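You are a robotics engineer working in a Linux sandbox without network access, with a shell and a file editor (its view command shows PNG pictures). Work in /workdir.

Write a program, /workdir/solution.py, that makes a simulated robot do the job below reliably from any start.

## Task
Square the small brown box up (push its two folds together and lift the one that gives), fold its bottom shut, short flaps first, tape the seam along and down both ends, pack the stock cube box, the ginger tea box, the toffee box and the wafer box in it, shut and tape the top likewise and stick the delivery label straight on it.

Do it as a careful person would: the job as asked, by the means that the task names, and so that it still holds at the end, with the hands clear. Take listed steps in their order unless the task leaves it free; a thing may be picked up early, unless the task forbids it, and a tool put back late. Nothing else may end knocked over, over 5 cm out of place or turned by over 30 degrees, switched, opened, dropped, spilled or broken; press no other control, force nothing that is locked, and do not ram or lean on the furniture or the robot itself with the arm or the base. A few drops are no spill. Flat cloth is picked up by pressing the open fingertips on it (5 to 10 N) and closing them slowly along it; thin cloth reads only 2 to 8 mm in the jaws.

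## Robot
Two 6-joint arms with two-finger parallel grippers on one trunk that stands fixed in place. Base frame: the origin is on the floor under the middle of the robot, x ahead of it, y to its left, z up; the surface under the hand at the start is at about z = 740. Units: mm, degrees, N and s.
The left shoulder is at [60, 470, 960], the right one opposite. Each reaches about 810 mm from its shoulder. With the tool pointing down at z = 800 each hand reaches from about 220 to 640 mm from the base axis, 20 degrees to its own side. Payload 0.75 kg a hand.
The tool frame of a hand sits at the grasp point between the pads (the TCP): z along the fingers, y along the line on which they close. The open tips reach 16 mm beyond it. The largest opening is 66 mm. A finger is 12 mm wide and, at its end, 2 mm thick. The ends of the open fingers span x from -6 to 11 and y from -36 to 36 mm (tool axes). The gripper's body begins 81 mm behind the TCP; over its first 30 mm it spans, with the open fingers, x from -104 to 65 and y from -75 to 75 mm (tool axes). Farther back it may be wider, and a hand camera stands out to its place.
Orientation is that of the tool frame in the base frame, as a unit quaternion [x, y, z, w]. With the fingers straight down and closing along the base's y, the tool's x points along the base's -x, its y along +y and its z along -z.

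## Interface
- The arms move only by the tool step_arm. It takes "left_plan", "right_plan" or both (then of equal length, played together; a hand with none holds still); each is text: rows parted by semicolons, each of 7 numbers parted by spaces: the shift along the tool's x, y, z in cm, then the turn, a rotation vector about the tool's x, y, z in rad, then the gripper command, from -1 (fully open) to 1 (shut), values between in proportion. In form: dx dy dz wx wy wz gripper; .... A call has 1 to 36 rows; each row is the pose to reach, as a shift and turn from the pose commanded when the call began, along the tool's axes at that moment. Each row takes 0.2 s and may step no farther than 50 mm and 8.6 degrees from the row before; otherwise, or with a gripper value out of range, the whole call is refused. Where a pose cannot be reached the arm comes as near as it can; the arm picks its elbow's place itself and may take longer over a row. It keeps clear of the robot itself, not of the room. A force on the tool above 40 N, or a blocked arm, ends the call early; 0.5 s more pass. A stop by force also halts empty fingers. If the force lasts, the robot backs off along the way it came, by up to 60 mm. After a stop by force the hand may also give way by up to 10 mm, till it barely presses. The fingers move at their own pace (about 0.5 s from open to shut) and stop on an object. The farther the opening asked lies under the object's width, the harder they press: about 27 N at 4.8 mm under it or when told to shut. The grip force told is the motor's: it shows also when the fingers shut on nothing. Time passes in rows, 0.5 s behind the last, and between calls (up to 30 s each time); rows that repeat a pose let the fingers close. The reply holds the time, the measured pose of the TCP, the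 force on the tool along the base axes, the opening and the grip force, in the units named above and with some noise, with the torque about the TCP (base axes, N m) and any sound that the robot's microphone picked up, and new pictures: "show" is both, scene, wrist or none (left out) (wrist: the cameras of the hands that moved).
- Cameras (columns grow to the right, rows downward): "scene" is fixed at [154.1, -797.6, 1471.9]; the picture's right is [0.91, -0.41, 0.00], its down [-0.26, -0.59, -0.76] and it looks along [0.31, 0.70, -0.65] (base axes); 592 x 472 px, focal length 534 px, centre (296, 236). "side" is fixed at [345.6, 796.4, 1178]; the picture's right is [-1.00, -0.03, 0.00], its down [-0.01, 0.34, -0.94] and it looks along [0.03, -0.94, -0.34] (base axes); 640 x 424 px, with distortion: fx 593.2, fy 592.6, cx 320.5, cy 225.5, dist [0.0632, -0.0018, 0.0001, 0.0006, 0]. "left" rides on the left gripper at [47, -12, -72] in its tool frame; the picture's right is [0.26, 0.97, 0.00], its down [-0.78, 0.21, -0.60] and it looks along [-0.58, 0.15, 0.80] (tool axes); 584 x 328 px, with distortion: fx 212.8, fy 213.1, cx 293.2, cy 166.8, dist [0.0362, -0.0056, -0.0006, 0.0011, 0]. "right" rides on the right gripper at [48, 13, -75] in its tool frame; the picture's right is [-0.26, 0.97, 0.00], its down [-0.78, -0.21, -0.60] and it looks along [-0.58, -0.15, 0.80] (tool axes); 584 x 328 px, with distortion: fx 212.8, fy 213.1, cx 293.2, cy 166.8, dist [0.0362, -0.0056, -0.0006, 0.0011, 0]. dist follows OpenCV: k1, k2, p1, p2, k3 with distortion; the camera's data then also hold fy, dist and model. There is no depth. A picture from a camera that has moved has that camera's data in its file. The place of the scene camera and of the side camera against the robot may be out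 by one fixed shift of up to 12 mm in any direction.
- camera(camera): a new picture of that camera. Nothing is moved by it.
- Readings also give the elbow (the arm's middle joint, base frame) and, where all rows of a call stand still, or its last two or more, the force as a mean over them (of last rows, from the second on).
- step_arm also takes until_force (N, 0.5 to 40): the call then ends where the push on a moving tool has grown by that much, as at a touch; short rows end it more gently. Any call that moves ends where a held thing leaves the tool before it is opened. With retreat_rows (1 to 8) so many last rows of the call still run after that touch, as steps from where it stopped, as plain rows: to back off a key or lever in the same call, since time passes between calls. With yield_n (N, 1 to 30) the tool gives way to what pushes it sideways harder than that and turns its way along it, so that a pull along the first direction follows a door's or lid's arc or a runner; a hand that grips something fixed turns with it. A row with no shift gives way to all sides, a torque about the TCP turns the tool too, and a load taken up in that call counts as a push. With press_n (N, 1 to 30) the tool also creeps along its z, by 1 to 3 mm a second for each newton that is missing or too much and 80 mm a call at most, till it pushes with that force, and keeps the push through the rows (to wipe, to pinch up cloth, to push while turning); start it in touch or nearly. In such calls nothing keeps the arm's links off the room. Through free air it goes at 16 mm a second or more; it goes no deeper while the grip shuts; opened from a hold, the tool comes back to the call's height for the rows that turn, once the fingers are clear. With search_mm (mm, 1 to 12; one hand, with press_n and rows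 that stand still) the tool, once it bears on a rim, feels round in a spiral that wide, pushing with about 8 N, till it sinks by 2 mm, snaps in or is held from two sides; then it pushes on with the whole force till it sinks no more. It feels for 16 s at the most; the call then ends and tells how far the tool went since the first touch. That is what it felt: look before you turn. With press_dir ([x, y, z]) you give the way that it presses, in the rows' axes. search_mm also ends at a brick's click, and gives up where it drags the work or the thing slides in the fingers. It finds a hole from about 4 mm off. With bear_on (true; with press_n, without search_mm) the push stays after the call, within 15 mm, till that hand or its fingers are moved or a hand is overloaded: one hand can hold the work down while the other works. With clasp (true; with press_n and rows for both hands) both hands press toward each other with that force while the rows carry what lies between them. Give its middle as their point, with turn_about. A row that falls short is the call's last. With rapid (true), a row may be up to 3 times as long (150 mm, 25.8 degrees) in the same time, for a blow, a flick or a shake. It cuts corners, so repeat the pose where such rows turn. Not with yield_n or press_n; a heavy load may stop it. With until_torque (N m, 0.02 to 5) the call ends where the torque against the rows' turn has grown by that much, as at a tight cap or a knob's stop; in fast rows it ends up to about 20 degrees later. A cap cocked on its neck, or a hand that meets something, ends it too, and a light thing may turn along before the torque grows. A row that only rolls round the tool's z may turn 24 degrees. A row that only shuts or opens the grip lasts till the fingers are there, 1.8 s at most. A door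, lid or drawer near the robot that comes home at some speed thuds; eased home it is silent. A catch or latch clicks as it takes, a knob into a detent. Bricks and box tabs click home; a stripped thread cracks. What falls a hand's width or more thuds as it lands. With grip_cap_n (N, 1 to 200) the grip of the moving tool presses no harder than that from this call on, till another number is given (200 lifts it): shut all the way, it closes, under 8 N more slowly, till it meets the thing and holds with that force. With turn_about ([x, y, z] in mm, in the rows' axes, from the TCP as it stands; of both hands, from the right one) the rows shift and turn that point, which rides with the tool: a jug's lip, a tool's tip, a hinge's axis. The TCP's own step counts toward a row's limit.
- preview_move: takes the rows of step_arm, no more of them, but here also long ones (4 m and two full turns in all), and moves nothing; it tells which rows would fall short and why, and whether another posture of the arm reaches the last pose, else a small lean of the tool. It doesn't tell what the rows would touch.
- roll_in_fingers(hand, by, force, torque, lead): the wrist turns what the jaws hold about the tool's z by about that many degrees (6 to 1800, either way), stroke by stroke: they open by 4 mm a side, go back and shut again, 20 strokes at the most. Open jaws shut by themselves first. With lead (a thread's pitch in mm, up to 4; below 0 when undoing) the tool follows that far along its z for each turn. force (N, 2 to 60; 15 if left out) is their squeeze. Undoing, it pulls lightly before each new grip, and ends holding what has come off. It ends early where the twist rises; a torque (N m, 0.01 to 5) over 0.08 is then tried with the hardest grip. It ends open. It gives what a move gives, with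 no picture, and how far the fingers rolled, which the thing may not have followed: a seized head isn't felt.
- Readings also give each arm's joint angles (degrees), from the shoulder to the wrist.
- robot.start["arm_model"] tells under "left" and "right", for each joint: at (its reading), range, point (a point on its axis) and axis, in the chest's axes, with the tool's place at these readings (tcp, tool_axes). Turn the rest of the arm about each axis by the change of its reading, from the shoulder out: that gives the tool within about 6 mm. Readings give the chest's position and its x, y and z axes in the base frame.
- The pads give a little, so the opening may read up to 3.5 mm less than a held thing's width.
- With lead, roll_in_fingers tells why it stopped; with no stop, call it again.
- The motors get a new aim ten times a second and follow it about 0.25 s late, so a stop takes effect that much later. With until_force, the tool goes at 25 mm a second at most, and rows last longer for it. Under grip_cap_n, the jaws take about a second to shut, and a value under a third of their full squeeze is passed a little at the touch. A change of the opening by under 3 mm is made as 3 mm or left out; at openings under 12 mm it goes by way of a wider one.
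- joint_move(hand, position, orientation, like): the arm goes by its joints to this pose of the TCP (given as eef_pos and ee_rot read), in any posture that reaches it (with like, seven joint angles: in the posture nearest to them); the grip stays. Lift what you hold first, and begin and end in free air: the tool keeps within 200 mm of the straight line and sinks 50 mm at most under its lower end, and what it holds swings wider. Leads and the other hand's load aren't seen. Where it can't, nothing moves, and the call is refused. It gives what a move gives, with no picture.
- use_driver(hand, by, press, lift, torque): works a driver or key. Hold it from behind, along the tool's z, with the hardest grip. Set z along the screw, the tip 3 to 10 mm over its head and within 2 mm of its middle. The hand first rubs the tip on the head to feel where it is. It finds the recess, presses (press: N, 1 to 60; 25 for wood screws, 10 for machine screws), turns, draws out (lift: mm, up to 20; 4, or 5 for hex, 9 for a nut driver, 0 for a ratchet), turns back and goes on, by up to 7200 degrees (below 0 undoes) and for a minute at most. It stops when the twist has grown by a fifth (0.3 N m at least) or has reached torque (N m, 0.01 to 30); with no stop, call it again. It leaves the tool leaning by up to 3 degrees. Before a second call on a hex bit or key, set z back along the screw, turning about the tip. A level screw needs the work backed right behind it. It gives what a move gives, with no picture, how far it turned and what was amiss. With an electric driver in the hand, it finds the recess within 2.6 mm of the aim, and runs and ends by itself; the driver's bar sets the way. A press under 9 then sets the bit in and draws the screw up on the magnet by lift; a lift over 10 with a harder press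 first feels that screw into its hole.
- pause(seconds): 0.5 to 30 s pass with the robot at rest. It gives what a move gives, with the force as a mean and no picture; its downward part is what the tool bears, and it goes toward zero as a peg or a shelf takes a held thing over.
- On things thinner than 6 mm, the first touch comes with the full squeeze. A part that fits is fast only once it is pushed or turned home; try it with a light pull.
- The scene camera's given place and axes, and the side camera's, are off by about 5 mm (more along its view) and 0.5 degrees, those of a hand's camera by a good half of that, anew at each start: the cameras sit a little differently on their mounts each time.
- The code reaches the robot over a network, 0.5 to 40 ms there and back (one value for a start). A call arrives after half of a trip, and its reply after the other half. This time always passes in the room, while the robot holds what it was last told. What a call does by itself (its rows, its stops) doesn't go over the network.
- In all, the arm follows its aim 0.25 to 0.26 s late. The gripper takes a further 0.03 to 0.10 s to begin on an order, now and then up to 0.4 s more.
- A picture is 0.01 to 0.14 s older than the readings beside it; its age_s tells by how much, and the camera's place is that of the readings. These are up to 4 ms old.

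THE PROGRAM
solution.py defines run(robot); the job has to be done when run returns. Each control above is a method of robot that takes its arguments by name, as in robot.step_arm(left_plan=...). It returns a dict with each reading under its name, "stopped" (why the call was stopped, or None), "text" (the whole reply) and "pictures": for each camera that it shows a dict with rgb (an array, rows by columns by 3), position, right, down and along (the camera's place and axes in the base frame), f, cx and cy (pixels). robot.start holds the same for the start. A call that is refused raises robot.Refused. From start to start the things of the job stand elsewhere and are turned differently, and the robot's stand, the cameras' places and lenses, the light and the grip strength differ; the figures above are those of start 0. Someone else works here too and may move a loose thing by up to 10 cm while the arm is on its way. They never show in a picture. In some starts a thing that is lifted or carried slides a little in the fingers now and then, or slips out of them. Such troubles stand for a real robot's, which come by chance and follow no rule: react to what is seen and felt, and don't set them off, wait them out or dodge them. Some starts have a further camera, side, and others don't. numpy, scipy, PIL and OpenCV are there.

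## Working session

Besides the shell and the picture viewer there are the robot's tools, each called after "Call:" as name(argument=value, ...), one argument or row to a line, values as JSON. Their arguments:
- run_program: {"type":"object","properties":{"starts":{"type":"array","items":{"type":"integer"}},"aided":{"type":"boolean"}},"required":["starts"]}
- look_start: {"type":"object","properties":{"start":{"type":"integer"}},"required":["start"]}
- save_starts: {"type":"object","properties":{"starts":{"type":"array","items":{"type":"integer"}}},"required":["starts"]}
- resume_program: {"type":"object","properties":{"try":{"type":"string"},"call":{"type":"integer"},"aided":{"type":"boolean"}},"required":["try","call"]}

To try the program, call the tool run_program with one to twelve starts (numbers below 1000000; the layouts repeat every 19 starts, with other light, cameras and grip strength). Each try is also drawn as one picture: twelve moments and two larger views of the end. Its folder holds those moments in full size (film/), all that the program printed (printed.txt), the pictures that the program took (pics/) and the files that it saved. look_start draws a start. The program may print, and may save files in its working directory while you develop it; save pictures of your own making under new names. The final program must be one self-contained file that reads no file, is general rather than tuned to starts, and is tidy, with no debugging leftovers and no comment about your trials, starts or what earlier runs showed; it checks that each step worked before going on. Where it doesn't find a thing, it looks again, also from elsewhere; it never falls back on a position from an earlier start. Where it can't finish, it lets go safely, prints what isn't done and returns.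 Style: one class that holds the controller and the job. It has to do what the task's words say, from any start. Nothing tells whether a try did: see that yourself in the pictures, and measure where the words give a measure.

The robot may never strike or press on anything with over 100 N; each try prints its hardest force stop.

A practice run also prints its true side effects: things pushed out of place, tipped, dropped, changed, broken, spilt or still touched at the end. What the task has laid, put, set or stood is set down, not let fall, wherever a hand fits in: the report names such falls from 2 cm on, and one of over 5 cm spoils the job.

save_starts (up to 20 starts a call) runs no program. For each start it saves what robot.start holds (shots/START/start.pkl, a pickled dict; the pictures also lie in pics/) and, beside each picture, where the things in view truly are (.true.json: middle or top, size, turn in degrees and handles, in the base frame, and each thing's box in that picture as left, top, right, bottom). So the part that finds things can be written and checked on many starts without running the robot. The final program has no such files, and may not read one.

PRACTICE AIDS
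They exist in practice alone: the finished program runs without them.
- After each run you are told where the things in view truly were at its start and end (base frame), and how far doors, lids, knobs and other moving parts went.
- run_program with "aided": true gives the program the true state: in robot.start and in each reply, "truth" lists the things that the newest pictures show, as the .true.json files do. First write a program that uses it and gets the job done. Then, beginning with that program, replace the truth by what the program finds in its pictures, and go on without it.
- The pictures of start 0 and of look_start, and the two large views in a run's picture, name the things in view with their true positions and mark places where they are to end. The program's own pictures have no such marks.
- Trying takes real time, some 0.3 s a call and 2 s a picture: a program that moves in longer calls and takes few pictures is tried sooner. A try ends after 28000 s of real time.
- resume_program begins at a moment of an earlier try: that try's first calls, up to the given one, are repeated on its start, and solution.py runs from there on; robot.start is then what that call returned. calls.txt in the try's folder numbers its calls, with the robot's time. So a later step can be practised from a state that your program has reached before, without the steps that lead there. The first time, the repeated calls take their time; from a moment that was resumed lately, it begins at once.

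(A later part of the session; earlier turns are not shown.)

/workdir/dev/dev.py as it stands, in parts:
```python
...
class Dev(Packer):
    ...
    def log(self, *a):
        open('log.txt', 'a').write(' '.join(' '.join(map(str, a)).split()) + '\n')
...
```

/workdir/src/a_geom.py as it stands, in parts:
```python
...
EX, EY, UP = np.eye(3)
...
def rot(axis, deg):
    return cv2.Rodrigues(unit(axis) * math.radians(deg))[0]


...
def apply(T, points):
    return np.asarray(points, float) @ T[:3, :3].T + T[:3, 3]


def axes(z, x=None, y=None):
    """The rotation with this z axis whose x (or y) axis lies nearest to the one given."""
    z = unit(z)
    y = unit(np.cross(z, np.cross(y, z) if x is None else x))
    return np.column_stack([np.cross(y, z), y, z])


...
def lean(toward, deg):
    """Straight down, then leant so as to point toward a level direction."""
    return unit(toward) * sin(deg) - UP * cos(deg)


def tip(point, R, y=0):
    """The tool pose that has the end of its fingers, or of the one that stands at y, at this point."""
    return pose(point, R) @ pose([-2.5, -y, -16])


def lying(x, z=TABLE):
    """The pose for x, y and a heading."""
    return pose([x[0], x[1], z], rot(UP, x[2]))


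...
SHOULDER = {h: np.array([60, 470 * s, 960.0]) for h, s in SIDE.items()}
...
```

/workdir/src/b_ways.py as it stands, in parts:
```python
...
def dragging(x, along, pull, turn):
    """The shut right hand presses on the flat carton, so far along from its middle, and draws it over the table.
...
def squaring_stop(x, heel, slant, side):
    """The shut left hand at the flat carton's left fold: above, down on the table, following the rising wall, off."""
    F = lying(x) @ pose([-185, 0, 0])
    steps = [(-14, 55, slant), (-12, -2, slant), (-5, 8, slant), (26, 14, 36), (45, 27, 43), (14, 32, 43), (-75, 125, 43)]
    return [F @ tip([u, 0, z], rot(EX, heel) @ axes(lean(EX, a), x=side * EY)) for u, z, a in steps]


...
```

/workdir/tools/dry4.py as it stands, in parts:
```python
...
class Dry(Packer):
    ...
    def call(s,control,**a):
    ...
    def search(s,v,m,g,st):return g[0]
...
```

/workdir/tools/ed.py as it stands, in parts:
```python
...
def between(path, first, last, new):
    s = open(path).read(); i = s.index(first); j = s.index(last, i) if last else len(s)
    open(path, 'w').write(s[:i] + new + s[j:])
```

```bash
cd /workdir && cat dev/dev.py; ./lg 069_start13 100 130 'xxx' | grep -v ^fit | cut -c1-170
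```

```text
import pickle, copy, os, sys, time, json, glob, traceback
np.set_printoptions(precision=1, suppress=True, linewidth=200)
BOX = 'small brown box'; GUN = 'red tape gun'
def fmt(v): return '[' + ' '.join('%.0f' % a for a in np.ravel(v)) + ']'
class Dev(Packer):
    """logging, truth and resume; every step stores the state so that resume=(try, k) goes on from step k"""
    def __init__(self, robot, resume=None, last=99, once=False):
        self.n = 0; self.truth = {}; self.k = 0
        Packer.__init__(self, robot) if not resume else None
        if resume:
            self.adrift = set(); self.dropped = set()
            self.__dict__.update(pickle.load(open('/workdir/runs/%s/m%s.pkl' % resume, 'rb'))); self.robot = robot
        else:
            for t in robot.start.get('truth') or []: self.truth[t['name']] = dict(t, n=0)
        self.troubled = resume and str(resume[1]).startswith('T')
        self.first, self.last, self.once = self.k, last, once
    def log(self, *a):
        open('log.txt', 'a').write(' '.join(' '.join(map(str, a)).split()) + '\n')
    def steps(self):
        return Packer.steps(self)[self.first:self.last + 1]
    def attempt(self, what, step):
        names = [w for w, _ in Packer.steps(self)]
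        if what in names:
            self.k = names.index(what)
            if not os.path.exists('m%d.pkl' % self.k): self.mark(self.k)
        def logged():
            try: step()
            except Exception as e:
                self.log('TROUBLE', self.n, what, repr(e)[:200], ['%s:%d' % (f.name, f.lineno) for f in traceback.extract_tb(sys.exc_info()[2])][1:]); raise
        ok = Packer.attempt(self, what, logged)
        if not ok:
            self.snap('scene'); self.mark('T%d' % self.n)
            if self.once: raise StopIteration
        return ok
    def work(self):
        if self.troubled: self.attempt('let go', self.let_go)
        try: Packer.work(self); self.k += 1; self.mark(self.k)
        except StopIteration: pass
    def where(self):
        f, out = sys._getframe(2), []
        while f and f.f_code.co_name != 'logged':
            if f.f_code.co_name not in ('play', 'call', 'both', '<listcomp>', '_run_module_as_main', '_run_code', '<module>') and f.f_lineno < Dev.__init__.__code__.co_firstlineno: out.append((f.f_code.co_name, f.f_lineno))
            f = f.f_back
        return '/'.join(n for n, _ in out[::-1]) + (':%d' % out[min(1, len(out) - 1)][1] if out else '')
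    def call(self, control, **a):
        self.n += 1
        r = Packer.call(self, control, **a); moved = []
        for t in r.get('truth') or []:
            old = self.truth.get(t['name'], {}); ref = old.get('ref')
            if 'yaw' in t and (t['name'] == BOX or not t['name'].startswith(BOX)):
                now = np.r_[t['centre'], t['yaw'], t['tilt']]
                if ref is not None and np.abs(now - ref).max() > 1.5: moved.append(t['name']); ref = now
                if ref is None: ref = now
            self.truth[t['name']] = dict(t, n=self.n, ref=ref)
        if control == 'step_arm': self.tell(self.where(), [h[0] for h in SIDE if h + '_plan' in a], moved)
        elif control != 'camera': self.tell(self.where(), a.get('hand', 'r')[0], moved)
        else:
            if moved: self.tell('camera', '', moved)
            self.shot = r['pictures'][a['camera']]
            pickle.dump(dict(p=self.shot, cam=a['camera'], q={h: self.joints(h) for h in SIDE}, truth=r.get('truth'), offset=self.offset, base=self.base, mount=self.mount, cast=self.cast, known=self.known, stance=self.stance, where=self.where(), width={h: self.reading[h + '_width'] for h in SIDE}), open('%03d.pk' % self.n, 'wb'))
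        for line in r['text'].split('\n'):
            k = line.split(':')[0]
            if not (k.startswith(('left_', 'right_', 'chest', 'clock', 'taken', 'stops so far')) or 'allow a turn' in k): self.log('  >', self.n, line[:250])
        return r
    def rows(self, hand, path):
        pickle.dump((self.n + 1, hand, np.array(path), self.joints(hand)), open('paths.pkl', 'ab'))
        return Packer.rows(self, hand, path)
    def mark(self, name):
        d = {k: v for k, v in self.__dict__.items() if k not in ('robot', 'shot')}
        d['reading'] = {k: v for k, v in self.reading.items() if k != 'pictures'}
        pickle.dump(d, open('m%s.pkl' % name, 'wb')); self.log('MARK', name, 'call', self.n, 't=%.0f' % self.reading['clock'])
    def snap(self, cam):
        self.call('camera', camera=cam)
    def refine(self, *a, **k):
        r = Packer.refine(self, *a, **k)
        self.log('  fit', self.n, self.where(), np.round(r[0][:8], 1), 'hits', fmt(r[1]), 'of', fmt(r[2]), 'doubt %.1f' % r[3][:3].max())
        return r
    def see(self, hand, name, *a, **k):
        x = Packer.see(self, hand, name, *a, **k); t = self.true_x(name)
        self.log('  SAW', name, fmt(x), '' if t is None else 'error ' + fmt(np.r_[x[:2] - t[:2], wrap(x[2] - t[2], 180)]))
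        return x
    def true_x(self, name):
        try:
            if name == 'flat': F = true_flat({n: t for n, t in self.truth.items() if t['n'] >= self.n - 1}); return np.r_[apply(F, [185, 0, 0])[:2], heading(F[:, 0])]
            if name in STANCES:
                T = self.true_box(2); return np.r_[T[:2, 3], self.truth[BOX]['yaw'] + (90 if name == 'tube' else 0)]
            t = self.truth[{'tape gun': GUN, 'feeder': 'delivery label', 'label': 'delivery label'}.get(name, name)]
            return np.r_[t['centre'][:2], t['yaw'] + (90 if name in ('feeder', 'label') else 0)]
        except Exception: return None
    def tell(self, tag, hands='lr', things=()):
        r = self.reading; s = '%d %s t=%.0f' % (self.n, tag, r['clock'])
        for h in SIDE:
            if h[0] in hands: s += ' | %s %s e%s F%s w%.1f' % (h[0].upper(), fmt(self.at(h)[:3, 3]), fmt(self.at(h)[:3, 3] - self.aim(h)[:3, 3]), fmt(r[h + '_contact_force']), r[h + '_width']) + (' g%.0f' % r[h + '_grasp_force'] if 'jaws' in tag else '')
        ang = {''.join(w[0] for w in n.split()[3:]): t['now'] for n, t in sorted(self.truth.items()) if 'now' in t and t['n'] == self.n}
        old = self.__dict__.setdefault('ang', {}); ang = {k: v for k, v in ang.items() if abs(v - old.get(k, 0)) > 1.5}; old.update(ang)
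        s += ' | ' + ' '.join('%s %.0f' % a for a in ang.items() if a[0] not in ('bw', 'rw') or 'lw' not in ang)
        for n in things:
            t = self.truth[n]; s += ' | %s %s y%d t%d' % (n[:5], fmt(t['centre']), t['yaw'], t['tilt'])
            if n == GUN and 'roll' in tag: s = s[:s.rindex('|') + 2] + gunpose(self)
        if 'roll' in tag: s += ' box %s' % (fmt(apply(inv(self.box()), self.true_box()[:3, 3])))
        self.log(s)
    def true_box(self, fresh=1):
        """origin in the middle, X left->right, Y to the top flaps, Z front->back"""
        M = {'front': (0, 0, -76.75), 'back': (0, 0, 76.75), 'left': (-111.75, 0, 0), 'right': (111.75, 0, 0)}; A = []; P = []
        last = max(t['n'] for n, t in self.truth.items() if n.startswith(BOX))
        for n, t in self.truth.items():
            w = n.split()[3:]
            if not n.startswith(BOX) or t['n'] < last - fresh + 1 or w == ['inside']: continue
            if not w: A.append(M['front']); P.append(t['centre'])
            elif w[1] == 'wall': A.append(M[w[0]]); P.append(t['centre'])
            else: A.append(np.add(M[w[0]], [0, (51 if w[0] in ('front', 'back') else 47) * (1 if w[1] == 'top' else -1), 0])); P.append(t['pivot'])
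        A, P = np.array(A, float), np.array(P, float)
        R = Rotation.align_vectors(P - P.mean(0), A - A.mean(0))[0].as_matrix()
        return pose(P.mean(0) - R @ A.mean(0), R)
def gunpose(b):
    t = b.truth[GUN]; c = np.array(t['centre'], float); h = np.array(t['handles'], float).ravel()[:3] - c; Bi = inv(b.box())
    h = Bi[:3, :3] @ h; phi = math.degrees(math.atan2(h[2], -h[0])) + 11; zz = cos(t['tilt']); r = apply(Bi, c) + Rotation.align_vectors([unit(h), [0, -1, zz]], [unit([-88, -18, 0]), UP], weights=[10, 1])[0].apply(ROLLER)
    return 'phi %.0f t%.0f roller %s fk %s' % (phi, t['tilt'], fmt(r), fmt(apply(Bi @ b.at('right') @ inv(b.grip), ROLLER)))
def true_flat(T):
    loc = {'': (110, 0), ' left wall': (75, 0), ' back wall': (260, 0), ' right wall': (295, 0), ' left top flap': (75, 85), ' left bottom flap': (75, -85), ' right top flap': (295, 85), ' right bottom flap': (295, -85), ' front top flap': (110, 88.7), ' front bottom flap': (110, -88.7), ' back top flap': (260, 88.7), ' back bottom flap': (260, -88.7)}
    A = np.array([v for k, v in loc.items() if BOX + k in T]); B = np.array([T[BOX + k]['centre'][:2] for k in loc if BOX + k in T]); assert len(A) > 1
    a = A - A.mean(0); b = B - B.mean(0); R = rot(UP, math.degrees(math.atan2((a[:, 0] * b[:, 1] - a[:, 1] * b[:, 0]).sum(), (a * b).sum())))
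    return pose(np.r_[B.mean(0) - R[:2, :2] @ A.mean(0), 740], R)
100 shift_goods/put:1291 L [266 117 775] e[0 0 0] F[1 0 3] w51.5 ginge [268 121 760] y106 t0
101 put/jaws:1293 L [265 117 774] e[0 -1 -1] F[0 1 1] g0
102 shift_goods/put:1294 L [265 117 884] e[0 -1 -1] F[0 0 -4]
103 reach/travel:989 L [397 79 880] e[-1 -1 2] F[-3 3 0]
SAW stock cube box [401 81 16 0] error [-2 3 1]
105 reach/travel:989 L [399 79 880] e[1 -1 2] F[-1 0 0]
106 lift_goods/take:1272 L [400 79 813] e[1 -1 3] F[1 -1 2]
107 take/settle:1273 L [399 80 810] e[0 0 0] F[2 -1 2]
109 lift_goods/take:1275 L [398 81 767] e[0 1 -1] F[0 -1 2]
110 take/jaws:1276 L [397 82 764] e[-2 2 -4] F[-2 2 2] w45.9 g5 stock [402 80 755] y16 t0
111 shift_goods/lift_goods:1321 L [398 79 875] e[-1 -1 -3] F[0 0 -3] w45.9 stock [405 77 866] y16 t0
112 reach/travel:989 L [398 119 871] e[0 0 -3] F[2 -2 -2] w45.9 stock [404 117 862] y15 t0
113 shift_goods/put:1289 L [398 119 807] e[1 0 1] F[1 0 1] w45.9 stock [405 117 799] y15 t0
114 put/settle:1290 L [398 119 806] e[0 0 0] F[0 -2 0] w45.9 stock [404 117 797] y15 t0
115 shift_goods/put:1291 L [397 120 764] e[0 0 0] F[0 0 2] w45.9 stock [404 118 755] y15 t0
116 put/jaws:1293 L [398 119 764] e[0 0 0] F[-1 0 2] g0
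117 shift_goods/put:1294 L [398 119 872] e[1 0 -2] F[0 0 -3]
118 park/travel:980 L [302 452 1088] e[2 2 -2] F[3 0 2]
119 reach/travel:989 R [402 -51 908] e[0 0 -1] F[-3 -3 0]
120 reach/travel:989 R [398 -14 869] e[1 -1 -2] F[-4 -5 1]
SAW toffee box [441 0 15 0] error [-2 6 1]
122 reach/travel:989 R [411 -8 876] e[0 0 -2] F[-4 -6 -1]
123 lift_goods/take:1272 R [419 -7 810] e[0 0 0] F[0 1 2]
124 take/settle:1273 R [419 -8 807] e[1 -2 -3] F[0 0 2]
126 lift_goods/take:1275 R [427 -6 766] e[0 -2 -3] F[-4 -4 2]
127 take/jaws:1276 R [429 -4 766] e[2 0 -3] F[-1 -1 1] w48.0 g5
128 shift_goods/lift_goods:1321 R [411 -9 874] e[0 -1 -3] F[0 -1 -3] w48.0 toffe [426 -12 864] y15 t0
TROUBLE 128 square the box Trouble('the right hand cannot get at its work') ['square:1480', 'lay_out:1470', 'make_room:1462', 'shift_goods:1347', 'put:1286', 'reach:986']
MARK T129 call 129
130 reach/travel:989 R [411 -9 875] e[0 -1 -3] F[0 -1 -4] w48.0
```

```bash
cd /workdir && cat src/f_carry.py; ./lg 069_start13 46 100 'xxx' | grep -E "SAW|put/jaws|take/jaws|lay_out|TROUBLE|put:1291" | cut -c1-150
```

```text
    # -------------------------------------------------------------- carrying things

    def take(self, hand, name, script, options, width, opening, force):
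        """Closes a hand on a thing, the best way that a script gives, and gives the option for that way.

        A way goes down to the grip in three poses; the fourth is where the thing would be put back.
        """
        def plan():
            option, _ = self.best(options, lambda *o: self.rate(hand, script(*o), (name, 'table'), opening)[0])
            self.reach(hand, script(*option), (name, 'table'))
            return option, script(*option)
        for _ in range(5):
            self.opening[hand], before = opening, self.known[name]
            plan()
            if np.linalg.norm(self.see(hand, name, here=True)[:2] - before[:2]) > 15:
                continue
            self.opening[hand] = opening
            option, way = plan()
            self.move({hand: way[1]}, mm=16)
            self.settle(hand)
            if self.unmoved(hand, name):
                self.move({hand: way[2]}, mm=8)
                if -5 < self.jaws(hand, 0, rows=6, grip_cap_n=force) - width < 9:
                    self.holding[hand] = (name, way, opening, width)
                    del self.solids[name]
                    return option
                self.jaws(hand, opening, grip_cap_n=200)
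            self.move({hand: way[1::-1]}, mm=16)
        raise Trouble('the fingers missed the %s' % name)

    def put(self, hand, way, opening, into=None):
        """Sets what a hand holds down at the end of a way, and goes back along it."""
        self.reach(hand, way, ('table',))
        if into and not self.unmoved(hand, into):
            raise Trouble('the box has been moved')
        self.move({hand: way[1:-1]}, mm=14)
        self.settle(hand)
        self.move({hand: way[-1]}, mm=6)
        self.unload(hand)
        self.jaws(hand, opening, rows=3)
        self.move({hand: way[1::-1] if into else descent(way[-1])[0]}, mm=14, grip_cap_n=200)

    def lost(self, hand):
        return hand in self.holding and self.reading[hand + '_width'] < self.holding[hand][3] - 7

    def unload(self, hand):
        self.load[hand], self.held[hand] = np.zeros(4), np.zeros((0, 4))
        return self.holding.pop(hand)[0]

    def put_back(self, hand):
        name, way, opening, _ = self.holding[hand]
        self.put(hand, way[:2:-1], opening)
        self.note(name, self.known[name] if name in GOODS else self.gun_home)

    def grip_for(self, hand, name, solid, grips):
        """The best of some grips on one of the goods, and its merit."""
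        return self.best(grips, lambda *grip: self.rate(hand, goods_picking(solid, *grip), (name, 'table'), OPEN)[0])

    def lift_goods(self, hand, name, grips):
        """Picks up one of the goods, and gives the tool's pose in its frame."""
        def script(*grip):
            return goods_picking(self.solids[name][0], *grip)
        half = self.solids[name][0][1]
        pitch, _, side = self.take(hand, name, script, grips, 2 * half[1] - 1, OPEN, 6)
        grip = shifted(goods_grip(half, pitch, 0, side), (self.at(hand) - self.aim(hand))[2, 3] * UP)
        self.load[hand][3] = .8
        self.held[hand] = np.array([[*apply(inv(grip), [x, 0, 0]), half[2]] for x in (-24, 0, 24)])
        self.move({hand: self.holding[hand][1][4:]}, mm=14)
        return grip

    def handy(self, name, x):
        """The merit of the right hand's grip for packing one of the goods that lies at x."""
        return self.grip_for('right', name, goods_solids(name, x)[0], PACKING_GRIPS)[1]

    def free_spots(self, name):
        spots = [np.r_[x, y, turn, self.known[name][3]] for y in np.arange(-40, self.table[1] - 50, 40)
                 for x in np.arange(max(self.table[0] + 38, 265), 510, 45) for turn in range(-165, 180, 45)]
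        return [x for x in spots if gap(goods_solids(name, x)[0], self.obstacles((name,))) > 25]

    def shift_goods(self, name, spots):
        """Sets one of the goods on one of some spots, if possible where the right hand can take it for packing."""
        def merit(x):
            found = self.rate(hand, descent(goods_solids(name, x)[0][0] @ grip), (name, 'table'), OPEN)[0]
            return found if found < WORST else found + np.clip(self.handy(name, x) - 20, -12, 0)
        grips = {hand: self.grip_for(hand, name, self.solids[name][0], SHIFTING_GRIPS) for hand in SIDE}
        hand = max(SIDE, key=lambda h: grips[h][1] - abs(grips[h][0][1]) / 1.5 + 4 * SIDE[h])
        pitch, _, side = grips[hand][0]
        grip = goods_grip(self.solids[name][0][1], pitch, 0, side)
        spots = [(abs(x[1]) / 100, x) for x in spots]
        if self.best(spots, merit)[1] < WORST:
            raise Trouble('there is no free spot for the %s' % name)
        grip = self.lift_goods(hand, name, SHIFTING_GRIPS)
        (spot,), _ = self.best(spots, merit)
        self.put(hand, descent(goods_solids(name, spot)[0][0] @ grip), OPEN)
        self.note(name, spot)

    def choose_both(self, script, options, openings, ignore=()):
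        """The ways that a script gives the two hands for the best of its options, and their merit."""
        option, merit = self.best(options, lambda *o: least(self.rate(hand, script(hand, *o), ('box', *ignore), opening)[0]
                                                            for hand, opening in zip(SIDE, openings)))
        return {hand: script(hand, *option) for hand in SIDE}, merit

    def together(self, ways, openings, ignore=('box',)):
        """Takes both hands to the beginnings of their ways."""
        for hand, opening in zip(SIDE, openings):
            self.opening[hand] = opening
            self.reach(hand, ways[hand], ignore)
            self.busy.add(hand)
        self.busy.clear()

    def both(self, ways, first, last, mm):
        self.move({hand: ways[hand][first:last + 1] for hand in SIDE}, mm=mm, deg=6)
SAW flat [393 -306 -106] error [0 2 0]
SAW toffee box [449 -14 67 0] error [0 4 1]
58 take/jaws:1276 R [445 -21 769] e[0 2 -1] F[-4 -6 0] w48.0 g5
63 shift_goods/put:1291 R [434 -3 769] e[-1 -1 0] F[0 -1 5] w48.0 toffe [443 -6 756] y14 t0
64 put/jaws:1293 R [434 -3 765] e[-2 -1 -4] F[1 2 2] g0
SAW stock cube box [297 -28 -12 0] error [-2 2 1]
74 take/jaws:1276 L [300 -29 766] e[0 0 -2] F[-1 0 3] w45.6 g6
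79 shift_goods/put:1291 L [403 82 766] e[1 1 0] F[0 0 2] w45.6 stock [403 78 755] y15 t0
80 put/jaws:1293 L [403 81 765] e[1 0 -1] F[1 -1 2] w65.7 g0
83 square/lay_out:1477 R [428 -184 771] e[0 0 -1] F[1 1 2]
84 square/lay_out:1477 R [430 -182 764] e[2 2 10] F[-6 -6 20] small [416 -234 742] y-106 t0
85 square/lay_out:1477 R [355 -112 808] e[-1 1 -3] F[0 -1 -3] small [334 -158 742] y-125 t0
SAW flat [293 -215 -125] error [1 4 0]
SAW ginger tea box [271 92 53 0] error [-2 2 0]
95 take/jaws:1276 L [266 89 775] e[-3 -1 -3] F[0 1 2] w51.5 g4 ginge [272 92 760] y52 t0
100 shift_goods/put:1291 L [266 117 775] e[0 0 0] F[1 0 3] w51.5 ginge [268 121 760] y106 t0
```

```bash
cd /workdir && sed -n 150,525p src/g_job.py
```

```text
        self.jaws('right', 50)
        self.move({'right': way[6]})
        self.note('inverted', np.r_[self.bench - CREEP, .7 * self.known['tube'][3], np.zeros(4)])
        self.see('right', 'inverted')

    def turn_over(self):
        if self.turning(self.see('right', 'inverted'), self.filling)[1] < 3:
            self.slide(self.filling)
        ways, _ = self.turning(self.known['inverted'], self.filling)
        self.together(ways, (0, OPEN))
        self.both(ways, 1, 1, 12)
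        self.settle(*SIDE)
        for first, last, mm in ((2, 2, 4), (3, 16, 12), (17, 17, 5), (18, 19, 8)):
            self.both(ways, first, last, mm)
        self.note('inverted', np.r_[self.filling, self.known['inverted'][3:]])
        if self.taped(0):
            raise Trouble('the box has not turned over')
        self.note('upright', np.r_[self.filling, np.zeros(5)])

    def slide(self, place, anyway=False):
        """Both hands clasp the standing box and slide it to a place, unless it stands about there."""
        x = self.known[self.stance]
        if anyway or np.linalg.norm(x[:2] - place[:2]) > 20 or abs(x[2] - place[2]) > 7:
            ways, _ = self.sliding(self.stance, x, place)
            self.together(ways, (OPEN, OPEN))
            self.both(ways, 1, 1, 12)
            self.settle(*SIDE)
            self.both(ways, 2, 2, 4)
            self.both(ways, 3, 6, 7)
            self.note(self.stance, np.r_[place, x[3:]])
            self.see('right', self.stance)

    def bend_long_flaps(self, script, rest):
        ways = {hand: script(hand, self.box()) for hand in SIDE}
        self.together(ways, (OPEN, OPEN))
        self.both(ways, 1, 99, 7)
        self.note_flaps({LEFT: rest, RIGHT: rest})
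        self.see('right', 'upright')

    # -------------------------------------------------------------- packing

    def next_goods(self):
        """The first of the goods still to be packed that lies, or can be laid, where the right hand can take it."""
        for name in GOODS:
            if name not in self.packed.values():
                if self.handy(name, self.known[name]) > GOOD:
                    return name
                spots = [x for x in self.free_spots(name) if self.handy(name, x) > GOOD]
                if spots:
                    self.shift_goods(name, spots)
                    return name
        raise Trouble('the right hand cannot get at the goods')

    def pack(self):
        def way_in(row, tilt, turn):
            end = packing(self.box(), half, column, row, tilt) @ pose(R=rot(UP, turn)) @ grip
            return [shifted(end, self.box()[:3, :3] @ [-x * column, -y * row, z]) for x, y, z in ((10, 25, 200), (2, 2, 35), (0, 0, 2))]
        if self.see('right', 'upright')[[4 + LEFT, 4 + RIGHT]].mean() > -10:
            self.bend_long_flaps(spreading, -25)
        name = self.next_goods()
        grip = self.lift_goods('right', name, PACKING_GRIPS)
        half = goods_solids(name, self.known[name])[0][1]
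        column = 1 if GOODS[name][1][2] > 35 else -1
        options = [(abs(tilt - 15) / 2 - row, row, tilt, turn) for row in (1, -1) if (column, row) not in self.packed
                   for tilt in (12, 15, 18, 21) for turn in (0, 180)]
        opening = min(2 * half[1] + 9, OPEN)
        (row, *rest), _ = self.best(options, lambda *o: self.rate('right', way_in(*o), ('table',), opening)[0])
        self.put('right', way_in(row, *rest), opening, 'upright')
        middle = self.known['upright'][:2]
        if not self.spot([self.picture('right')], name, middle - [110, 75], middle + [110, 75], [0]):
            raise Trouble('the %s is not in the box' % name)
        self.packed[column, row] = name

    # -------------------------------------------------------------- shutting and taping

    def fold(self, flap, along):
        script = partial(folding, self.box(), self.crease(flap), along, flap in (NEAR, FAR))
        options = [(abs(slant) / 2, side, slant) for side in (1, -1) for slant in (0, 8, -8, 16, -16)]
        way, _ = self.choose('right', script, options, ('box',), 0)
        self.opening['right'] = 0
        self.reach('right', way, ('box',))
        self.move({'right': way[1]}, mm=15)
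        self.move({'right': way[2:]}, mm=7)
        return way

    def note_flaps(self, angles):
        self.note(self.stance, with_flaps(self.known[self.stance], angles))

    def fold_in(self):
        """Folds the short upper flaps, and the left one over them so that it keeps them down."""
        lowest = self.known[self.stance][[4 + LEFT, 4 + RIGHT]].min()
        if lowest < -8:
            self.bend_long_flaps(partial(raising, start=lowest), 5)
        self.slide(self.bench - CREEP * (self.known[self.stance][3] > 5))
        self.park('left')
        for flap in (NEAR, FAR, NEAR, FAR):
            if self.known[self.stance][4 + flap] < 52:
                way = self.fold(flap, 0)
                self.move({'right': [way[-3], shifted(way[-3], 100 * UP)]})
                self.note_flaps({flap: 68})
                self.see('right', self.stance, otherwise={flap: 10})
        if self.known[self.stance][[4 + NEAR, 4 + FAR]].min() < 45:
            raise Trouble('the short flaps do not stay folded')
        self.slide(self.bench, self.course(self.stance, self.known[self.stance], gun_grip(11))[1] < 3)
        fold, _ = self.choose('left', partial(folding_left, self.box(), self.crease(LEFT)),
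                              [(0, 0, 0), (5, -10, 7), (10, -20, 14), (15, -30, 20)], ('box',), OPEN)
        hold = holding_short(self.box())
        self.together({'left': fold, 'right': hold}, (OPEN, OPEN))
        self.move({'right': hold[1]})
        self.move({'right': hold[2:]}, mm=6, deg=3)
        self.move({'left': fold[1]}, mm=15)
        self.move({'left': fold[2:6]}, mm=7)
        self.move({'right': [shifted(hold[3], 30 * UP), back(shifted(hold[3], 30 * UP), 100)]})
        self.move({'left': fold[6]}, mm=7)
        jammed = self.pressing('left', -UP) > 24
        self.move({'left': fold[11 if jammed else 7:]}, mm=7 if jammed else 10)
        self.move({'left': shifted(fold[-1], [-30, 190, 30])})
        if jammed:
            raise Trouble('the long flap has jammed on a short one')
        self.note_flaps({NEAR: 85, FAR: 85, LEFT: 43})
        self.see('right', self.stance)

    def shut(self):
        """Folds the upper flaps as far as they are still open, and leaves the left hand holding them down."""
        if self.known[self.stance][4 + LEFT] < 30:
            self.fold_in()
        standing = self.known[self.stance][4 + RIGHT] < 75
        if standing:
            self.fold(RIGHT, -55)
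            self.note_flaps({RIGHT: 90})
            self.busy = {'right'}
        hold, _ = self.closing(self.box(), self.crease(LEFT))
        self.opening['left'] = OPEN
        self.reach('left', hold, ('box',))
        self.move({'left': hold[1:]}, mm=7)
        if standing:
            self.move({'right': shifted(self.aim('right'), self.box()[:3, :3] @ [0, -60, 100])})
        self.busy = {'left'}
        self.note_flaps(dict.fromkeys(range(4), 90))
        if self.see('right', self.stance, otherwise={RIGHT: 45})[4 + RIGHT] < 70:
            raise Trouble('the long flaps are not down')

    def see_gun(self):
        """Finds how the gun sits between the jaws: roughly by its colours, then by its edges."""
        def gun(s):
            return shifted(about([2, 0, 4], UP, s[4]) @ about([2, 0, 4], EY, s[0]), s[1:4]) @ inv(gun_grip(11))

        def misfit(s, width):
            pixels = project(view, self.mount['right'], apply(gun(s), GUN_EDGES))
            misses = map_coordinates(to_edge, pixels.T[::-1], order=1, cval=1.3 * width)
            return ((s / [20, 3, 2, 3, 1.5]) ** 2).sum() - np.exp(-(misses / width) ** 2).sum()
        view = self.picture('right')
        slopes = [cv2.Sobel(1000 * view['logs'], -1, *axis).astype(np.int16) for axis in ((1, 0), (0, 1))]
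        to_edge = cv2.distanceTransform(255 - cv2.Canny(*slopes, 110, 260, L2gradient=True), cv2.DIST_L2, 0)
        rough = self.search([view], lambda s: gun_model(self.at('right') @ gun(s)),
                            [np.r_[a, 2, 0, 0, 1] for a in range(-42, 31, 6)], [3, 3, 2, 0, 0])
        fits = [rough + [a, x + a / 2, y, z + a, 0] for a in range(-8, 9, 2) for x, y, z in itertools.product((-2, 0, 2), repeat=3)]
        for width, count in ((5, 14), (3, 8), (1.7, 4)):
            fits = sorted(fits, key=partial(misfit, width=width))[:count]
            fits = [minimize(misfit, s, width, options=dict(eps=.03, maxiter=25)).x for s in fits]
        found = min(fits, key=partial(misfit, width=1.7))
        self.grip = inv(gun((found if misfit(found, 1.7) < -.3 * len(GUN_EDGES) else rough) * [1, 1, 1, 1, 0]))

    def take_gun(self):
        """Brings the gun to the far end of the box, and tells whether it sits well enough in the hand to tape with."""
        course = partial(self.course, self.stance, self.known[self.stance])
        self.see('right', 'tape gun')
        if 'tape gun' not in self.dropped:
            self.gun_home = self.known['tape gun']
        costs = {slant: 38 - slant - course(gun_grip(slant))[1] for slant in (15, 11, 7)}
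        options = [(cost + abs(aside - 76) / 10 - turn / 8 + nearer / 15, slant, aside, turn, nearer)
                   for slant, cost in costs.items() for aside in (76, 60) for turn in (0, -20, -40) for nearer in (0, 50, 100)]
        self.take('right', 'tape gun', lambda *o: gun_picking(self.known['tape gun'], self.gun_home, *o), options, 22, 44, 100)
        G = lying(self.known['tape gun'], GUN_HEIGHT)
        self.grip = inv(G) @ self.aim('right') @ pose((inv(self.aim('right')) @ self.at('right'))[:3, 3] * [1, 0, 1])
        self.held['right'], self.load['right'] = gun_load(self.grip)
        self.move({'right': self.holding['right'][1][3:]}, mm=8, deg=3)
        self.reach('right', course(self.grip)[0], ('box',))
        self.see_gun()
        return any(path[0, 4] * self.wanted['right'][4] > 0 and self.ease(path) > 3 for path in self.ways('right', course(self.grip)[0]))

    def roll(self, steps, mm=6, pried=0):
        """Takes the gun through some steps, and gives what was heard: tape rips as it is laid, and snaps as it is cut."""
        grip, self.heard = about(self.grip[:3, 3], UP, pried) @ self.grip, ''
        self.move({'right': [taping(self.box(), *step) @ grip for step in steps]}, mm=mm, deg=3)
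        return self.heard

    def pried(self, width):
        """The degrees by which the gun has given way, from how far it pries the jaws open beyond this width."""
        return np.clip(4.7 * (self.reading['right_width'] - width), 0, 18)

    def roll_on(self, steps, width):
        """Feels for an end of the box with the roller and rolls along it, again and harder if the tape does not take."""
        before, (x, *first), (_, *last) = steps
        end = np.sign(x)
        for harder in (0, 3, 6):
            taken = 'rip' in self.roll([before, (x - end * harder, *first)], 4, -end * self.pried(width))
            pried = -end * self.pried(width)
            gun = self.at('right') @ inv(self.grip) @ about(self.grip[:3, 3], UP, -pried)
            wall, _, z = apply(inv(self.box()) @ gun, ROLLER)
            aim = wall - end * (11 + harder)
            if 'rip' in self.roll([(aim, z + 5, *first[1:]), (aim, *last)], 4, pried) and taken or harder == 6:
                return
            self.roll([(before[0] + 5 * end, *last), (before[0] + 5 * end, *first)], 8, pried)

    def cut(self, steps, width):
        return any('snap' in self.roll([(x + deeper, *rest) for x, *rest in steps], 6, self.pried(width)) for deeper in (0, 4, 8))

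    def tape(self):
        """Runs the gun up the far end, along the seam and down the near end, and cuts the tape there."""
        for _ in range(2):
            if self.take_gun():
                break
            self.put_back('right')
        else:
            raise Trouble('the tape gun keeps slipping')
        steps, width = taping_steps(self.stance, self.grip), self.reading['right_width']
        self.roll(steps['come'], mm=10)
        self.roll_on(steps['up'], width)
        self.roll(steps['over'])
        self.see_gun()
        steps = taping_steps(self.stance, self.grip)
        self.roll(steps['start'])
        aside, _ = self.choose('left', partial(holding_aside, self.aim('left'), self.box()),
                               [(turn / 2, turn) for turn in range(0, 33, 8)], ('box',))
        self.move({'left': aside[1:]}, mm=10)
        self.roll(steps['along'])
        self.roll(steps['round'])
        self.see_gun()
        self.roll_on(steps['down'], width)
        cut = self.cut(steps['cut'], width)
        self.roll(steps['off'], mm=10)
        self.move({'left': [aside[2], back(aside[2], 100)]})
        self.busy.clear()
        self.put_back('right')
        if not cut:
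            raise Trouble('the tape was not cut')

    def taped(self, end):
        """Whether a picture shows tape down the far (1) or the near end (-1) of the box, or along its seam (0)."""
        B = self.box()
        points = np.linspace([113.5 * end, 0, 43], [113.5 * end, 0, 21], 6) if end else np.linspace([-95, 0, TOP], [95, 0, TOP], 20)
        places = self.viewpoints('right', apply(B, points.mean(0)), (170, 270), (30, 55) if end else (0, 35), ('box',),
                                 heading(-end * B[:3, 0]) + np.array([-35, 35]) if end else (0, 360), 22, 1000)
        if not len(places):
            raise Trouble('the tape is not to be seen')
        self.opening['right'] = OPEN
        self.travel('right', min(places, key=lambda q: np.abs(q - self.wanted['right']).sum()))
        view = self.picture('right')
        pixels = np.array([project(view, self.camera(view), apply(B, points + y * EY)) for y in (-7, 7, -52, 52)]).T[::-1]
        hue = map_coordinates(cv2.blur(view['layers'][0] - view['layers'][1], (3, 3)), pixels, order=1)
        light = np.log(map_coordinates(view['layers'][2], pixels, order=1) + .02)
        visible = map_coordinates(view['colours'] != COLOURS.index('hidden'), pixels, order=0).all(1)
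        browner, brighter = (shade[:, :2].min(1) - shade[:, 2:].max(1) for shade in (hue, light))
        self.log('HUE', end, fmt(100 * browner[visible]), fmt(100 * brighter[visible]))
        return ((browner > .12) | (brighter > .1))[visible].sum() > .8 * max(visible.sum(), len(points) / 2)

    def seal(self):
        folded = self.known[self.stance][4 + RIGHT] > 30
        self.see('right', self.stance, otherwise={LEFT: 45, RIGHT: 45} if folded else None)
        self.shut()
        self.tape()
        if not all(self.taped(end) or self.taped(end) for end in (1, 0, -1)):
            raise Trouble('the tape has gaps')

    # -------------------------------------------------------------- the label

    def labelling(self):
        """The left hand's ways to peel the label off and to lay it on the box, the label's place there, and their merit."""
        def ways(turn, side, aside):
            grip, place = label_grip(turn, side), self.box() @ pose([0, aside, TOP])
            return peeling(lying(self.known['feeder'], FEEDER_HEIGHT), grip), laying(place, grip), place

        def merit(*option):
            return least(self.rate('left', way, (touched,), 26)[0] for way, touched in zip(ways(*option), ('feeder', 'box')))
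        option, found = self.best([(abs(turn + 15) / 5 + aside / 10, turn, side, aside)
                                   for turn in (0, -15, -25, -35, -45) for side in (1, -1) for aside in (0, 12, 25)], merit)
        return *ways(*option), found

    def peel(self):
        """Takes the label from its feeder; the box makes way if it has to."""
        self.see('left', 'feeder')
        if self.labelling()[3] < GOOD:
            self.see('right', 'upright')
            self.slide(self.filling)
        way = self.labelling()[0]
        self.opening['left'] = 26
        self.reach('left', way, ('feeder',))
        self.settle('left')
        self.move({'left': way[1]}, mm=6)
        self.jaws('left', 0)
        self.move({'left': way[2:]}, mm=6)
        self.pinch = inv(lying(self.known['feeder'], FEEDER_HEIGHT)) @ way[1]
        self.picture('left')

    def label(self):
        if self.pinch is None:
            self.peel()
        self.busy = {'left'}
        self.see('right', 'upright')
        places = [(aside / 10, self.box() @ pose([0, aside, TOP])) for aside in (0, 12, 25)]
        (place,), _ = self.best(places, lambda place: self.rate('left', laying(place, self.pinch), ('box',))[0])
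        lay = laying(place, self.pinch)
        self.reach('left', lay, ('box',))
        self.move({'left': lay[1:3]}, mm=6, deg=3)
        self.dab(place, [38])
        self.opening['left'] = 14
        self.move({'left': [lay[3], lay[3]]})
        self.move({'left': lay[4]}, mm=4)
        self.move({'left': lay[5]})
        self.busy.clear()
        self.move({'right': shifted(self.aim('right'), 35 * UP)})
        self.dab(place, [14, -14, -42])
        self.move({'right': shifted(self.aim('right'), 60 * UP)})
        self.note('label', [*place[:2, 3], heading(place[:, 0])])
        self.see('right', 'label')

    def dab(self, place, spots):
        """Presses the label on at some spots along it, and stays on the last."""
        way, _ = self.choose('right', partial(dabbing, place, spots), [(0, 1), (0, -1)], ('box',), 36)
        self.opening['right'] = 36
        self.reach('right', way, ('box',))
        self.move({'right': way[1:]}, mm=6)

    # -------------------------------------------------------------- the whole job

    def let_go(self):
        """Draws both hands back from whatever they touch, and sets down what they hold."""
        self.busy.clear()
        for hand in SIDE:
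            width = self.reading[hand + '_width']
            if self.lost(hand):
                name = self.unload(hand)
                self.dropped.add(name)
                self.note(name, np.r_[self.at(hand)[:2, 3], self.known[name][2:]])
                self.jaws(hand, OPEN, grip_cap_n=200)
            elif hand not in self.holding and width > self.opening[hand] + 1.5:
                self.jaws(hand, min(width + 25, OPEN), grip_cap_n=200)
            ways = [shifted(back(self.at(hand), far), up * UP) for far, up in ((50, 40), (0, 60), (50, 0))]
            ways = [T for T in ways if self.follow(hand, self.wanted[hand], [T], [6]) is not None]
            if ways and self.clearance(hand, self.wanted[hand])[0] < 20:
                self.move({hand: ways[0]}, mm=10)
        for hand in list(self.holding):
            self.put_back(hand)
        for hand in SIDE:
            self.park(hand)

    def steps(self):
        return [('find the things', self.survey), ('square the box', self.square), ('stand it up', self.stand_up),
                ('shut and tape its bottom', self.seal), ('turn it over', self.turn_over),
                *[('pack the %s of the goods' % count, self.pack) for count in ('first', 'second', 'third', 'last')],
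                ('shut and tape the top', self.seal), ('stick the label on', self.label), ('clear the hands', self.let_go)]

    def attempt(self, what, step):
        try:
            step()
            return True
        except (Trouble, self.robot.Refused) as trouble:
            print('Could not %s: %s.' % (what, trouble))
            return False

    def work(self):
        steps = self.steps()
        for k, (what, step) in enumerate(steps):
            for _ in range(5):
                if self.attempt(what, step):
                    break
                self.attempt('let go', self.let_go) or self.attempt('let go', self.let_go)
            else:
                print('Not done: %s.' % ', '.join(what for what, _ in steps[k:]))
                return
        print('The box is packed, taped and labelled.')
```

```bash
cd /workdir && cat > tools/anch.py <<'E'
import re,glob
for f in sorted(glob.glob('runs/06[0-9]_start*/log.txt')):
    L=open(f).read().split('\n'); 
    for i,l in enumerate(L):
        if l.startswith('> ') and 'stopped' in l:
            n=l.split()[1]; call=[x for x in L[max(0,i-4):i] if x.startswith(n+' ')]
            if not call: continue
            hands=re.findall(r'\| ([LR]) \[',call[-1])
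            if len(hands)!=1: continue
            o='L' if hands[0]=='R' else 'R'
            g=lambda ls:[re.search(r'\| %s \[[^]]*\] e(\[[^]]*\])'%o,x)[1] for x in ls if 'travel' in x and re.search(r'\| %s \['%o,x)]
            nxt=[k for k in range(i+1,len(L)) if L[k].startswith('> ') and 'stopped' in L[k]]
            print(f[5:16],n,hands[0],re.search(r'\): (.{22})',l)[1] if '):' in l else l[5:40],'anch' if any('anchor' in x for x in L[i:i+4]) else '',g(L[:i])[-1:],g(L[i:nxt[0] if nxt else None])[:2])
E
python3 tools/anch.py; sed -n 1,31p src/b_ways.py
```

```text
060_start25 182 R the force on the tool   ['[-1 2 -4]'] ['[-1 -5 -3]', '[-1 -5 -3]']
060_start27 384 L the held thing left th  ['[-1 1 -1]'] ['[1 2 -2]', '[1 1 -1]']
060_start27 538 R the force on the tool   ['[-2 2 3]'] ['[-2 2 3]']
060_start30 251 R the arm was blocked; t  ['[1 0 -1]'] []
060_start30 254 R the arm was blocked; t  ['[1 0 -1]'] []
060_start35 56 L the held thing left th  ['[-0 -0 -2]'] ['[4 -0 -5]', '[4 -2 -4]']
060_start7/ 193 R the arm was blocked; t  ['[0 0 -4]'] []
060_start7/ 196 R the arm was blocked; t  ['[0 0 -4]'] []
060_start7/ 198 R the arm was blocked (h  ['[0 0 -4]'] []
060_start7/ 200 R the arm was blocked; t  ['[0 0 -4]'] []
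062_start7/ 166 R the force on the tool  anch ['[1 -0 -4]'] []
063_start13 155 R the force on the tool  anch ['[1 1 4]'] ['[6 -3 -7]', '[4 -2 -7]']
063_start13 195 L the force on the tool  anch ['[0 -1 2]'] ['[-1 0 1]']
063_start17 237 R the arm was blocked; t anch ['[-0 -0 -3]'] ['[-10 6 0]', '[0 2 50]']
063_start21 111 R the force on the tool  anch ['[-2 3 -1]'] ['[-1 2 6]', '[-1 2 6]']
063_start25 83 R the force on the tool  anch ['[-1 1 -4]'] []
063_start25 85 R the force on the tool  anch ['[-1 1 -4]'] []
063_start25 87 R the force on the tool  anch ['[-1 1 -4]'] ['[4 -5 -5]']
063_start25 97 R the force on the tool  anch ['[4 -5 -5]'] []
063_start25 99 R the force on the tool  anch ['[4 -5 -5]'] []
063_start25 101 R the force on the tool  anch ['[4 -5 -5]'] ['[3 -5 -6]']
063_start25 111 R the force on the tool  anch ['[3 -5 -6]'] []
063_start25 113 R the force on the tool  anch ['[3 -5 -6]'] []
063_start25 115 R the force on the tool  anch ['[3 -5 -6]'] ['[3 -5 -6]']
063_start35 143 R the arm was blocked; t anch ['[-1 1 -1]'] []
063_start35 147 R the arm was blocked; t anch ['[-1 1 -1]'] []
063_start35 150 R the arm was blocked; t anch ['[-1 1 -1]'] []
063_start35 153 R the arm was blocked; t anch ['[-1 1 -1]'] []
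063_start35 156 R the arm was blocked; t anch ['[-1 1 -1]'] ['[-7 -0 -2]']
065_start7/ 165 R the held thing left th anch ['[1 1 -3]'] []
067_start7/ 134 R the held thing left th anch ['[1 0 -4]'] []
069_start17 122 R the force on the tool  anch ['[0 1 -2]'] ['[4 5 9]', '[4 6 9]']
069_start17 138 R the force on the tool  anch ['[4 6 9]'] ['[8 14 16]', '[15 21 13]']
069_start21 76 R the force on the tool  anch ['[1 1 -1]'] ['[3 2 5]', '[3 4 6]']
069_start25 86 R the force on the tool  anch ['[0 -0 -2]'] ['[-5 4 -22]']
069_start25 105 R the arm was blocked (h anch ['[-5 4 -22]'] ['[2 3 5]', '[1 2 7]']
069_start25 153 R the force on the tool  anch ['[-0 2 7]'] ['[6 6 13]', '[6 9 10]']
069_start25 169 R the force on the tool  anch ['[6 9 10]'] ['[6 10 18]', '[9 12 15]']
069_start30 86 R the force on the tool  anch ['[-1 2 -2]'] ['[0 13 6]', '[18 11 6]']
069_start7/ 61 R the arm was blocked (h anch ['[-1 0 -3]'] ['[-1 -0 10]', '[-1 2 7]']

# ------------------------------------------------------------------ how the hands do each thing

def descent(T):
    return [shifted(T, 110 * UP), shifted(T, 42 * UP), T]


def goods_grip(half, pitch, roll, side):
    """A grip across one of the goods, in its frame. If it is rolled, the lower fingertip nudges it first."""
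    R = rot(EX, roll) @ axes(lean(side * EX, pitch), x=side * EX)
    return tip([-side * np.clip(pitch, -9, 9), 8 * sin(roll), max(half[2] - 18, 33 * abs(sin(roll)) + 2 - half[2])], R)


def goods_picking(solid, *grip):
    T = solid[0] @ goods_grip(solid[1], *grip)
    above = shifted(back(T, 80), 30 * UP)
    return [above, back(T, 42), T, T, shifted(T, 25 * UP), above]


def gun_grip(slant):
    return tip([slant / 2 - 42.5, -18, -18], axes(lean(EX, slant), y=-EY))


def gun_picking(x, home, slant, aside, turn, nearer):
    """The gun is gripped, drawn to its home and round, and rolled up on its sole: lifted as it lies, it would tip."""
    G, grip = lying(home + [-nearer, 0, turn], GUN_HEIGHT), gun_grip(slant)
    way = [G @ about([148, -57, -29], rot(UP, -aside) @ EY, a) @ grip for a in (0, 17, 34, 51, 68)]
    lifted = about(way[-1][:3, 3], rot(UP, home[2] + turn - aside) @ EY, 10) @ way[-1]
    return [*descent(lying(x, GUN_HEIGHT) @ grip), lying(home, GUN_HEIGHT) @ grip, *way, shifted(lifted, 60 * UP)]
```

```bash
cd /workdir
python3 - <<'E'
exec(open('tools/ed.py').read())
between('src/b_ways.py','def dragging(','def squaring_stop(','''def dragging(x, along, place, roll, slant):
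    """The open right hand presses its tips on the flat carton, so far along from its middle, and draws it to a place.

    The nearer to its shoulder, the stiffer the arm is.
    """
    def low(x):
        return 8.5 - (np.linalg.norm((apply(lying(x), along * EX) - SHOULDER['right'])[:2]) / 155) ** 2
    return [lying(at) @ tip([along, 0, z], rot(UP, roll) @ axes(lean(EY, slant), y=EX))
            for at, z in ((x, 55), (x, 16), (x, low(x)), (place, low(place)), (place, 55))]


def dragged(x, along, pull):
    """Where a pull takes the carton; on the way it is turned to lie more across the robot."""
    most = np.linalg.norm(pull) / 5
    turned = x[2] + np.clip(-95 - x[2], -most, most)
    return np.r_[(apply(lying(x), along * EX) + pull - rot(UP, turned) @ EX * along)[:2], turned]


''')
E
cat tools/ed.py; sed -n 30,58p src/b_ways.py
```

```text
def edit(path, pairs):
    s = open(path).read()
    for a, b in pairs:
        assert s.count(a) == 1, (path, a[:60], s.count(a))
        s = s.replace(a, b)
    open(path, 'w').write(s)
def between(path, first, last, new):
    s = open(path).read(); i = s.index(first); j = s.index(last, i) if last else len(s)
    open(path, 'w').write(s[:i] + new + s[j:])


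def dragging(x, along, place, roll, slant):
    """The open right hand presses its tips on the flat carton, so far along from its middle, and draws it to a place.

    The nearer to its shoulder, the stiffer the arm is.
    """
    def low(x):
        return 8.5 - (np.linalg.norm((apply(lying(x), along * EX) - SHOULDER['right'])[:2]) / 155) ** 2
    return [lying(at) @ tip([along, 0, z], rot(UP, roll) @ axes(lean(EY, slant), y=EX))
            for at, z in ((x, 55), (x, 16), (x, low(x)), (place, low(place)), (place, 55))]


def dragged(x, along, pull):
    """Where a pull takes the carton; on the way it is turned to lie more across the robot."""
    most = np.linalg.norm(pull) / 5
    turned = x[2] + np.clip(-95 - x[2], -most, most)
    return np.r_[(apply(lying(x), along * EX) + pull - rot(UP, turned) @ EX * along)[:2], turned]


def squaring_stop(x, heel, slant, side):
    """The shut left hand at the flat carton's left fold: above, down on the table, following the rising wall, off."""
    F = lying(x) @ pose([-185, 0, 0])
    steps = [(-14, 55, slant), (-12, -2, slant), (-5, 8, slant), (26, 14, 36), (45, 27, 43), (14, 32, 43), (-75, 125, 43)]
    return [F @ tip([u, 0, z], rot(EX, heel) @ axes(lean(EX, a), x=side * EY)) for u, z, a in steps]


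def squaring_lift(x, y, side):
    """The open right hand: one pad pushes the right fold and lifts it, then both tips bend the tube past square."""
```

```bash
cd /workdir && for s in 25 30 17 13; do grep -E "lay_out/(move|anchor)|SAW flat|^> " runs/069_start$s/log.txt | head -9 | sed -E 's/ t=[0-9]+//; s/square\/lay_out\/move:[0-9]+//; s/ \|//g' | cut -c1-130; echo; done
```

```text
SAW flat [336 -263 -115] error [12 2 -0]
84  R [283 -384 772] e[0 -0 -0] F[2 0 2] w0.0
85  R [283 -384 764] e[0 -0 3] F[-6 -7 29] w0.0 small [356 -196 746] y-115 t2
86  R [290 -383 765] e[-93 1 -46] F[-12 -4 30] w0.9 small [360 -195 746] y-114 t2
> 86 stopped in row 3 (right hand): the force on the tool passed its limit at 55 N (the readings are from after the stop); the com
87 square/lay_out/move/anchor:952 R [289 -383 765] e[-1 0 0] F[-2 0 0] w0.0
88  R [382 -384 810] e[-1 -0 -1] F[-0 -0 -3] w0.0 small [420 -184 742] y-106 t0
SAW flat [413 -258 -106] error [13 -2 -0]
92  R [446 -133 776] e[0 2 4] F[2 2 2] w0.0

SAW flat [380 -170 -107] error [3 -5 -0]
67  R [418 -49 772] e[-1 1 0] F[0 1 1] w0.0
68  R [420 -47 763] e[0 3 13] F[-8 -9 17] w0.0 small [401 -92 742] y-107 t0
69  R [378 -50 806] e[-2 -1 -5] F[-0 0 -2] w0.0 small [366 -96 742] y-103 t0
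SAW flat [352 -174 -103] error [2 -5 -0]
73  R [377 -51 771] e[-2 -1 -1] F[1 1 1] w0.0
74  R [378 -49 763] e[0 1 12] F[-6 -9 18] w0.0 small [368 -93 742] y-103 t0
75  R [347 -22 804] e[-3 0 -7] F[-1 -0 -2] w0.0 small [345 -65 742] y-99 t0
SAW flat [335 -145 -98] error [1 -6 1]

SAW flat [421 -207 -124] error [2 -2 -1]
82  R [495 -103 772] e[-0 -0 1] F[2 0 1] w0.0
83  R [498 -101 765] e[2 2 15] F[-5 -5 16] w0.0 small [464 -140 742] y-124 t0
84  R [424 -34 804] e[-1 -2 -6] F[-0 1 -3] w0.0 small [407 -79 742] y-111 t0
SAW flat [383 -153 -111] error [2 -3 -0]
103  R [429 -35 772] e[-1 -0 -0] F[1 1 1] w0.0
104  R [431 -32 766] e[1 3 16] F[-8 -9 17] w0.0 small [409 -77 742] y-111 t0
105  R [428 5 804] e[-2 -1 -7] F[0 0 -3] w0.0 small [417 -40 742] y-111 t0
SAW flat [393 -112 -111] error [2 -2 -1]

SAW flat [393 -306 -106] error [-0 2 -0]
83  R [428 -184 771] e[0 -0 -1] F[1 1 2] w0.0
84  R [430 -182 764] e[2 2 10] F[-6 -6 20] w0.0 small [416 -234 742] y-106 t0
85  R [355 -112 808] e[-1 1 -3] F[0 -1 -3] w0.0 small [334 -158 742] y-125 t0
SAW flat [293 -215 -125] error [1 4 -0]
SAW flat [291 -218 -124] error [-0 2 1]
SAW flat [290 -217 -123] error [-2 2 1]
176  R [362 -113 771] e[0 -1 -1] F[1 1 2] w0.0
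177  R [363 -110 762] e[1 1 8] F[-4 -5 16] w0.0 small [336 -156 742] y-125 t0
```

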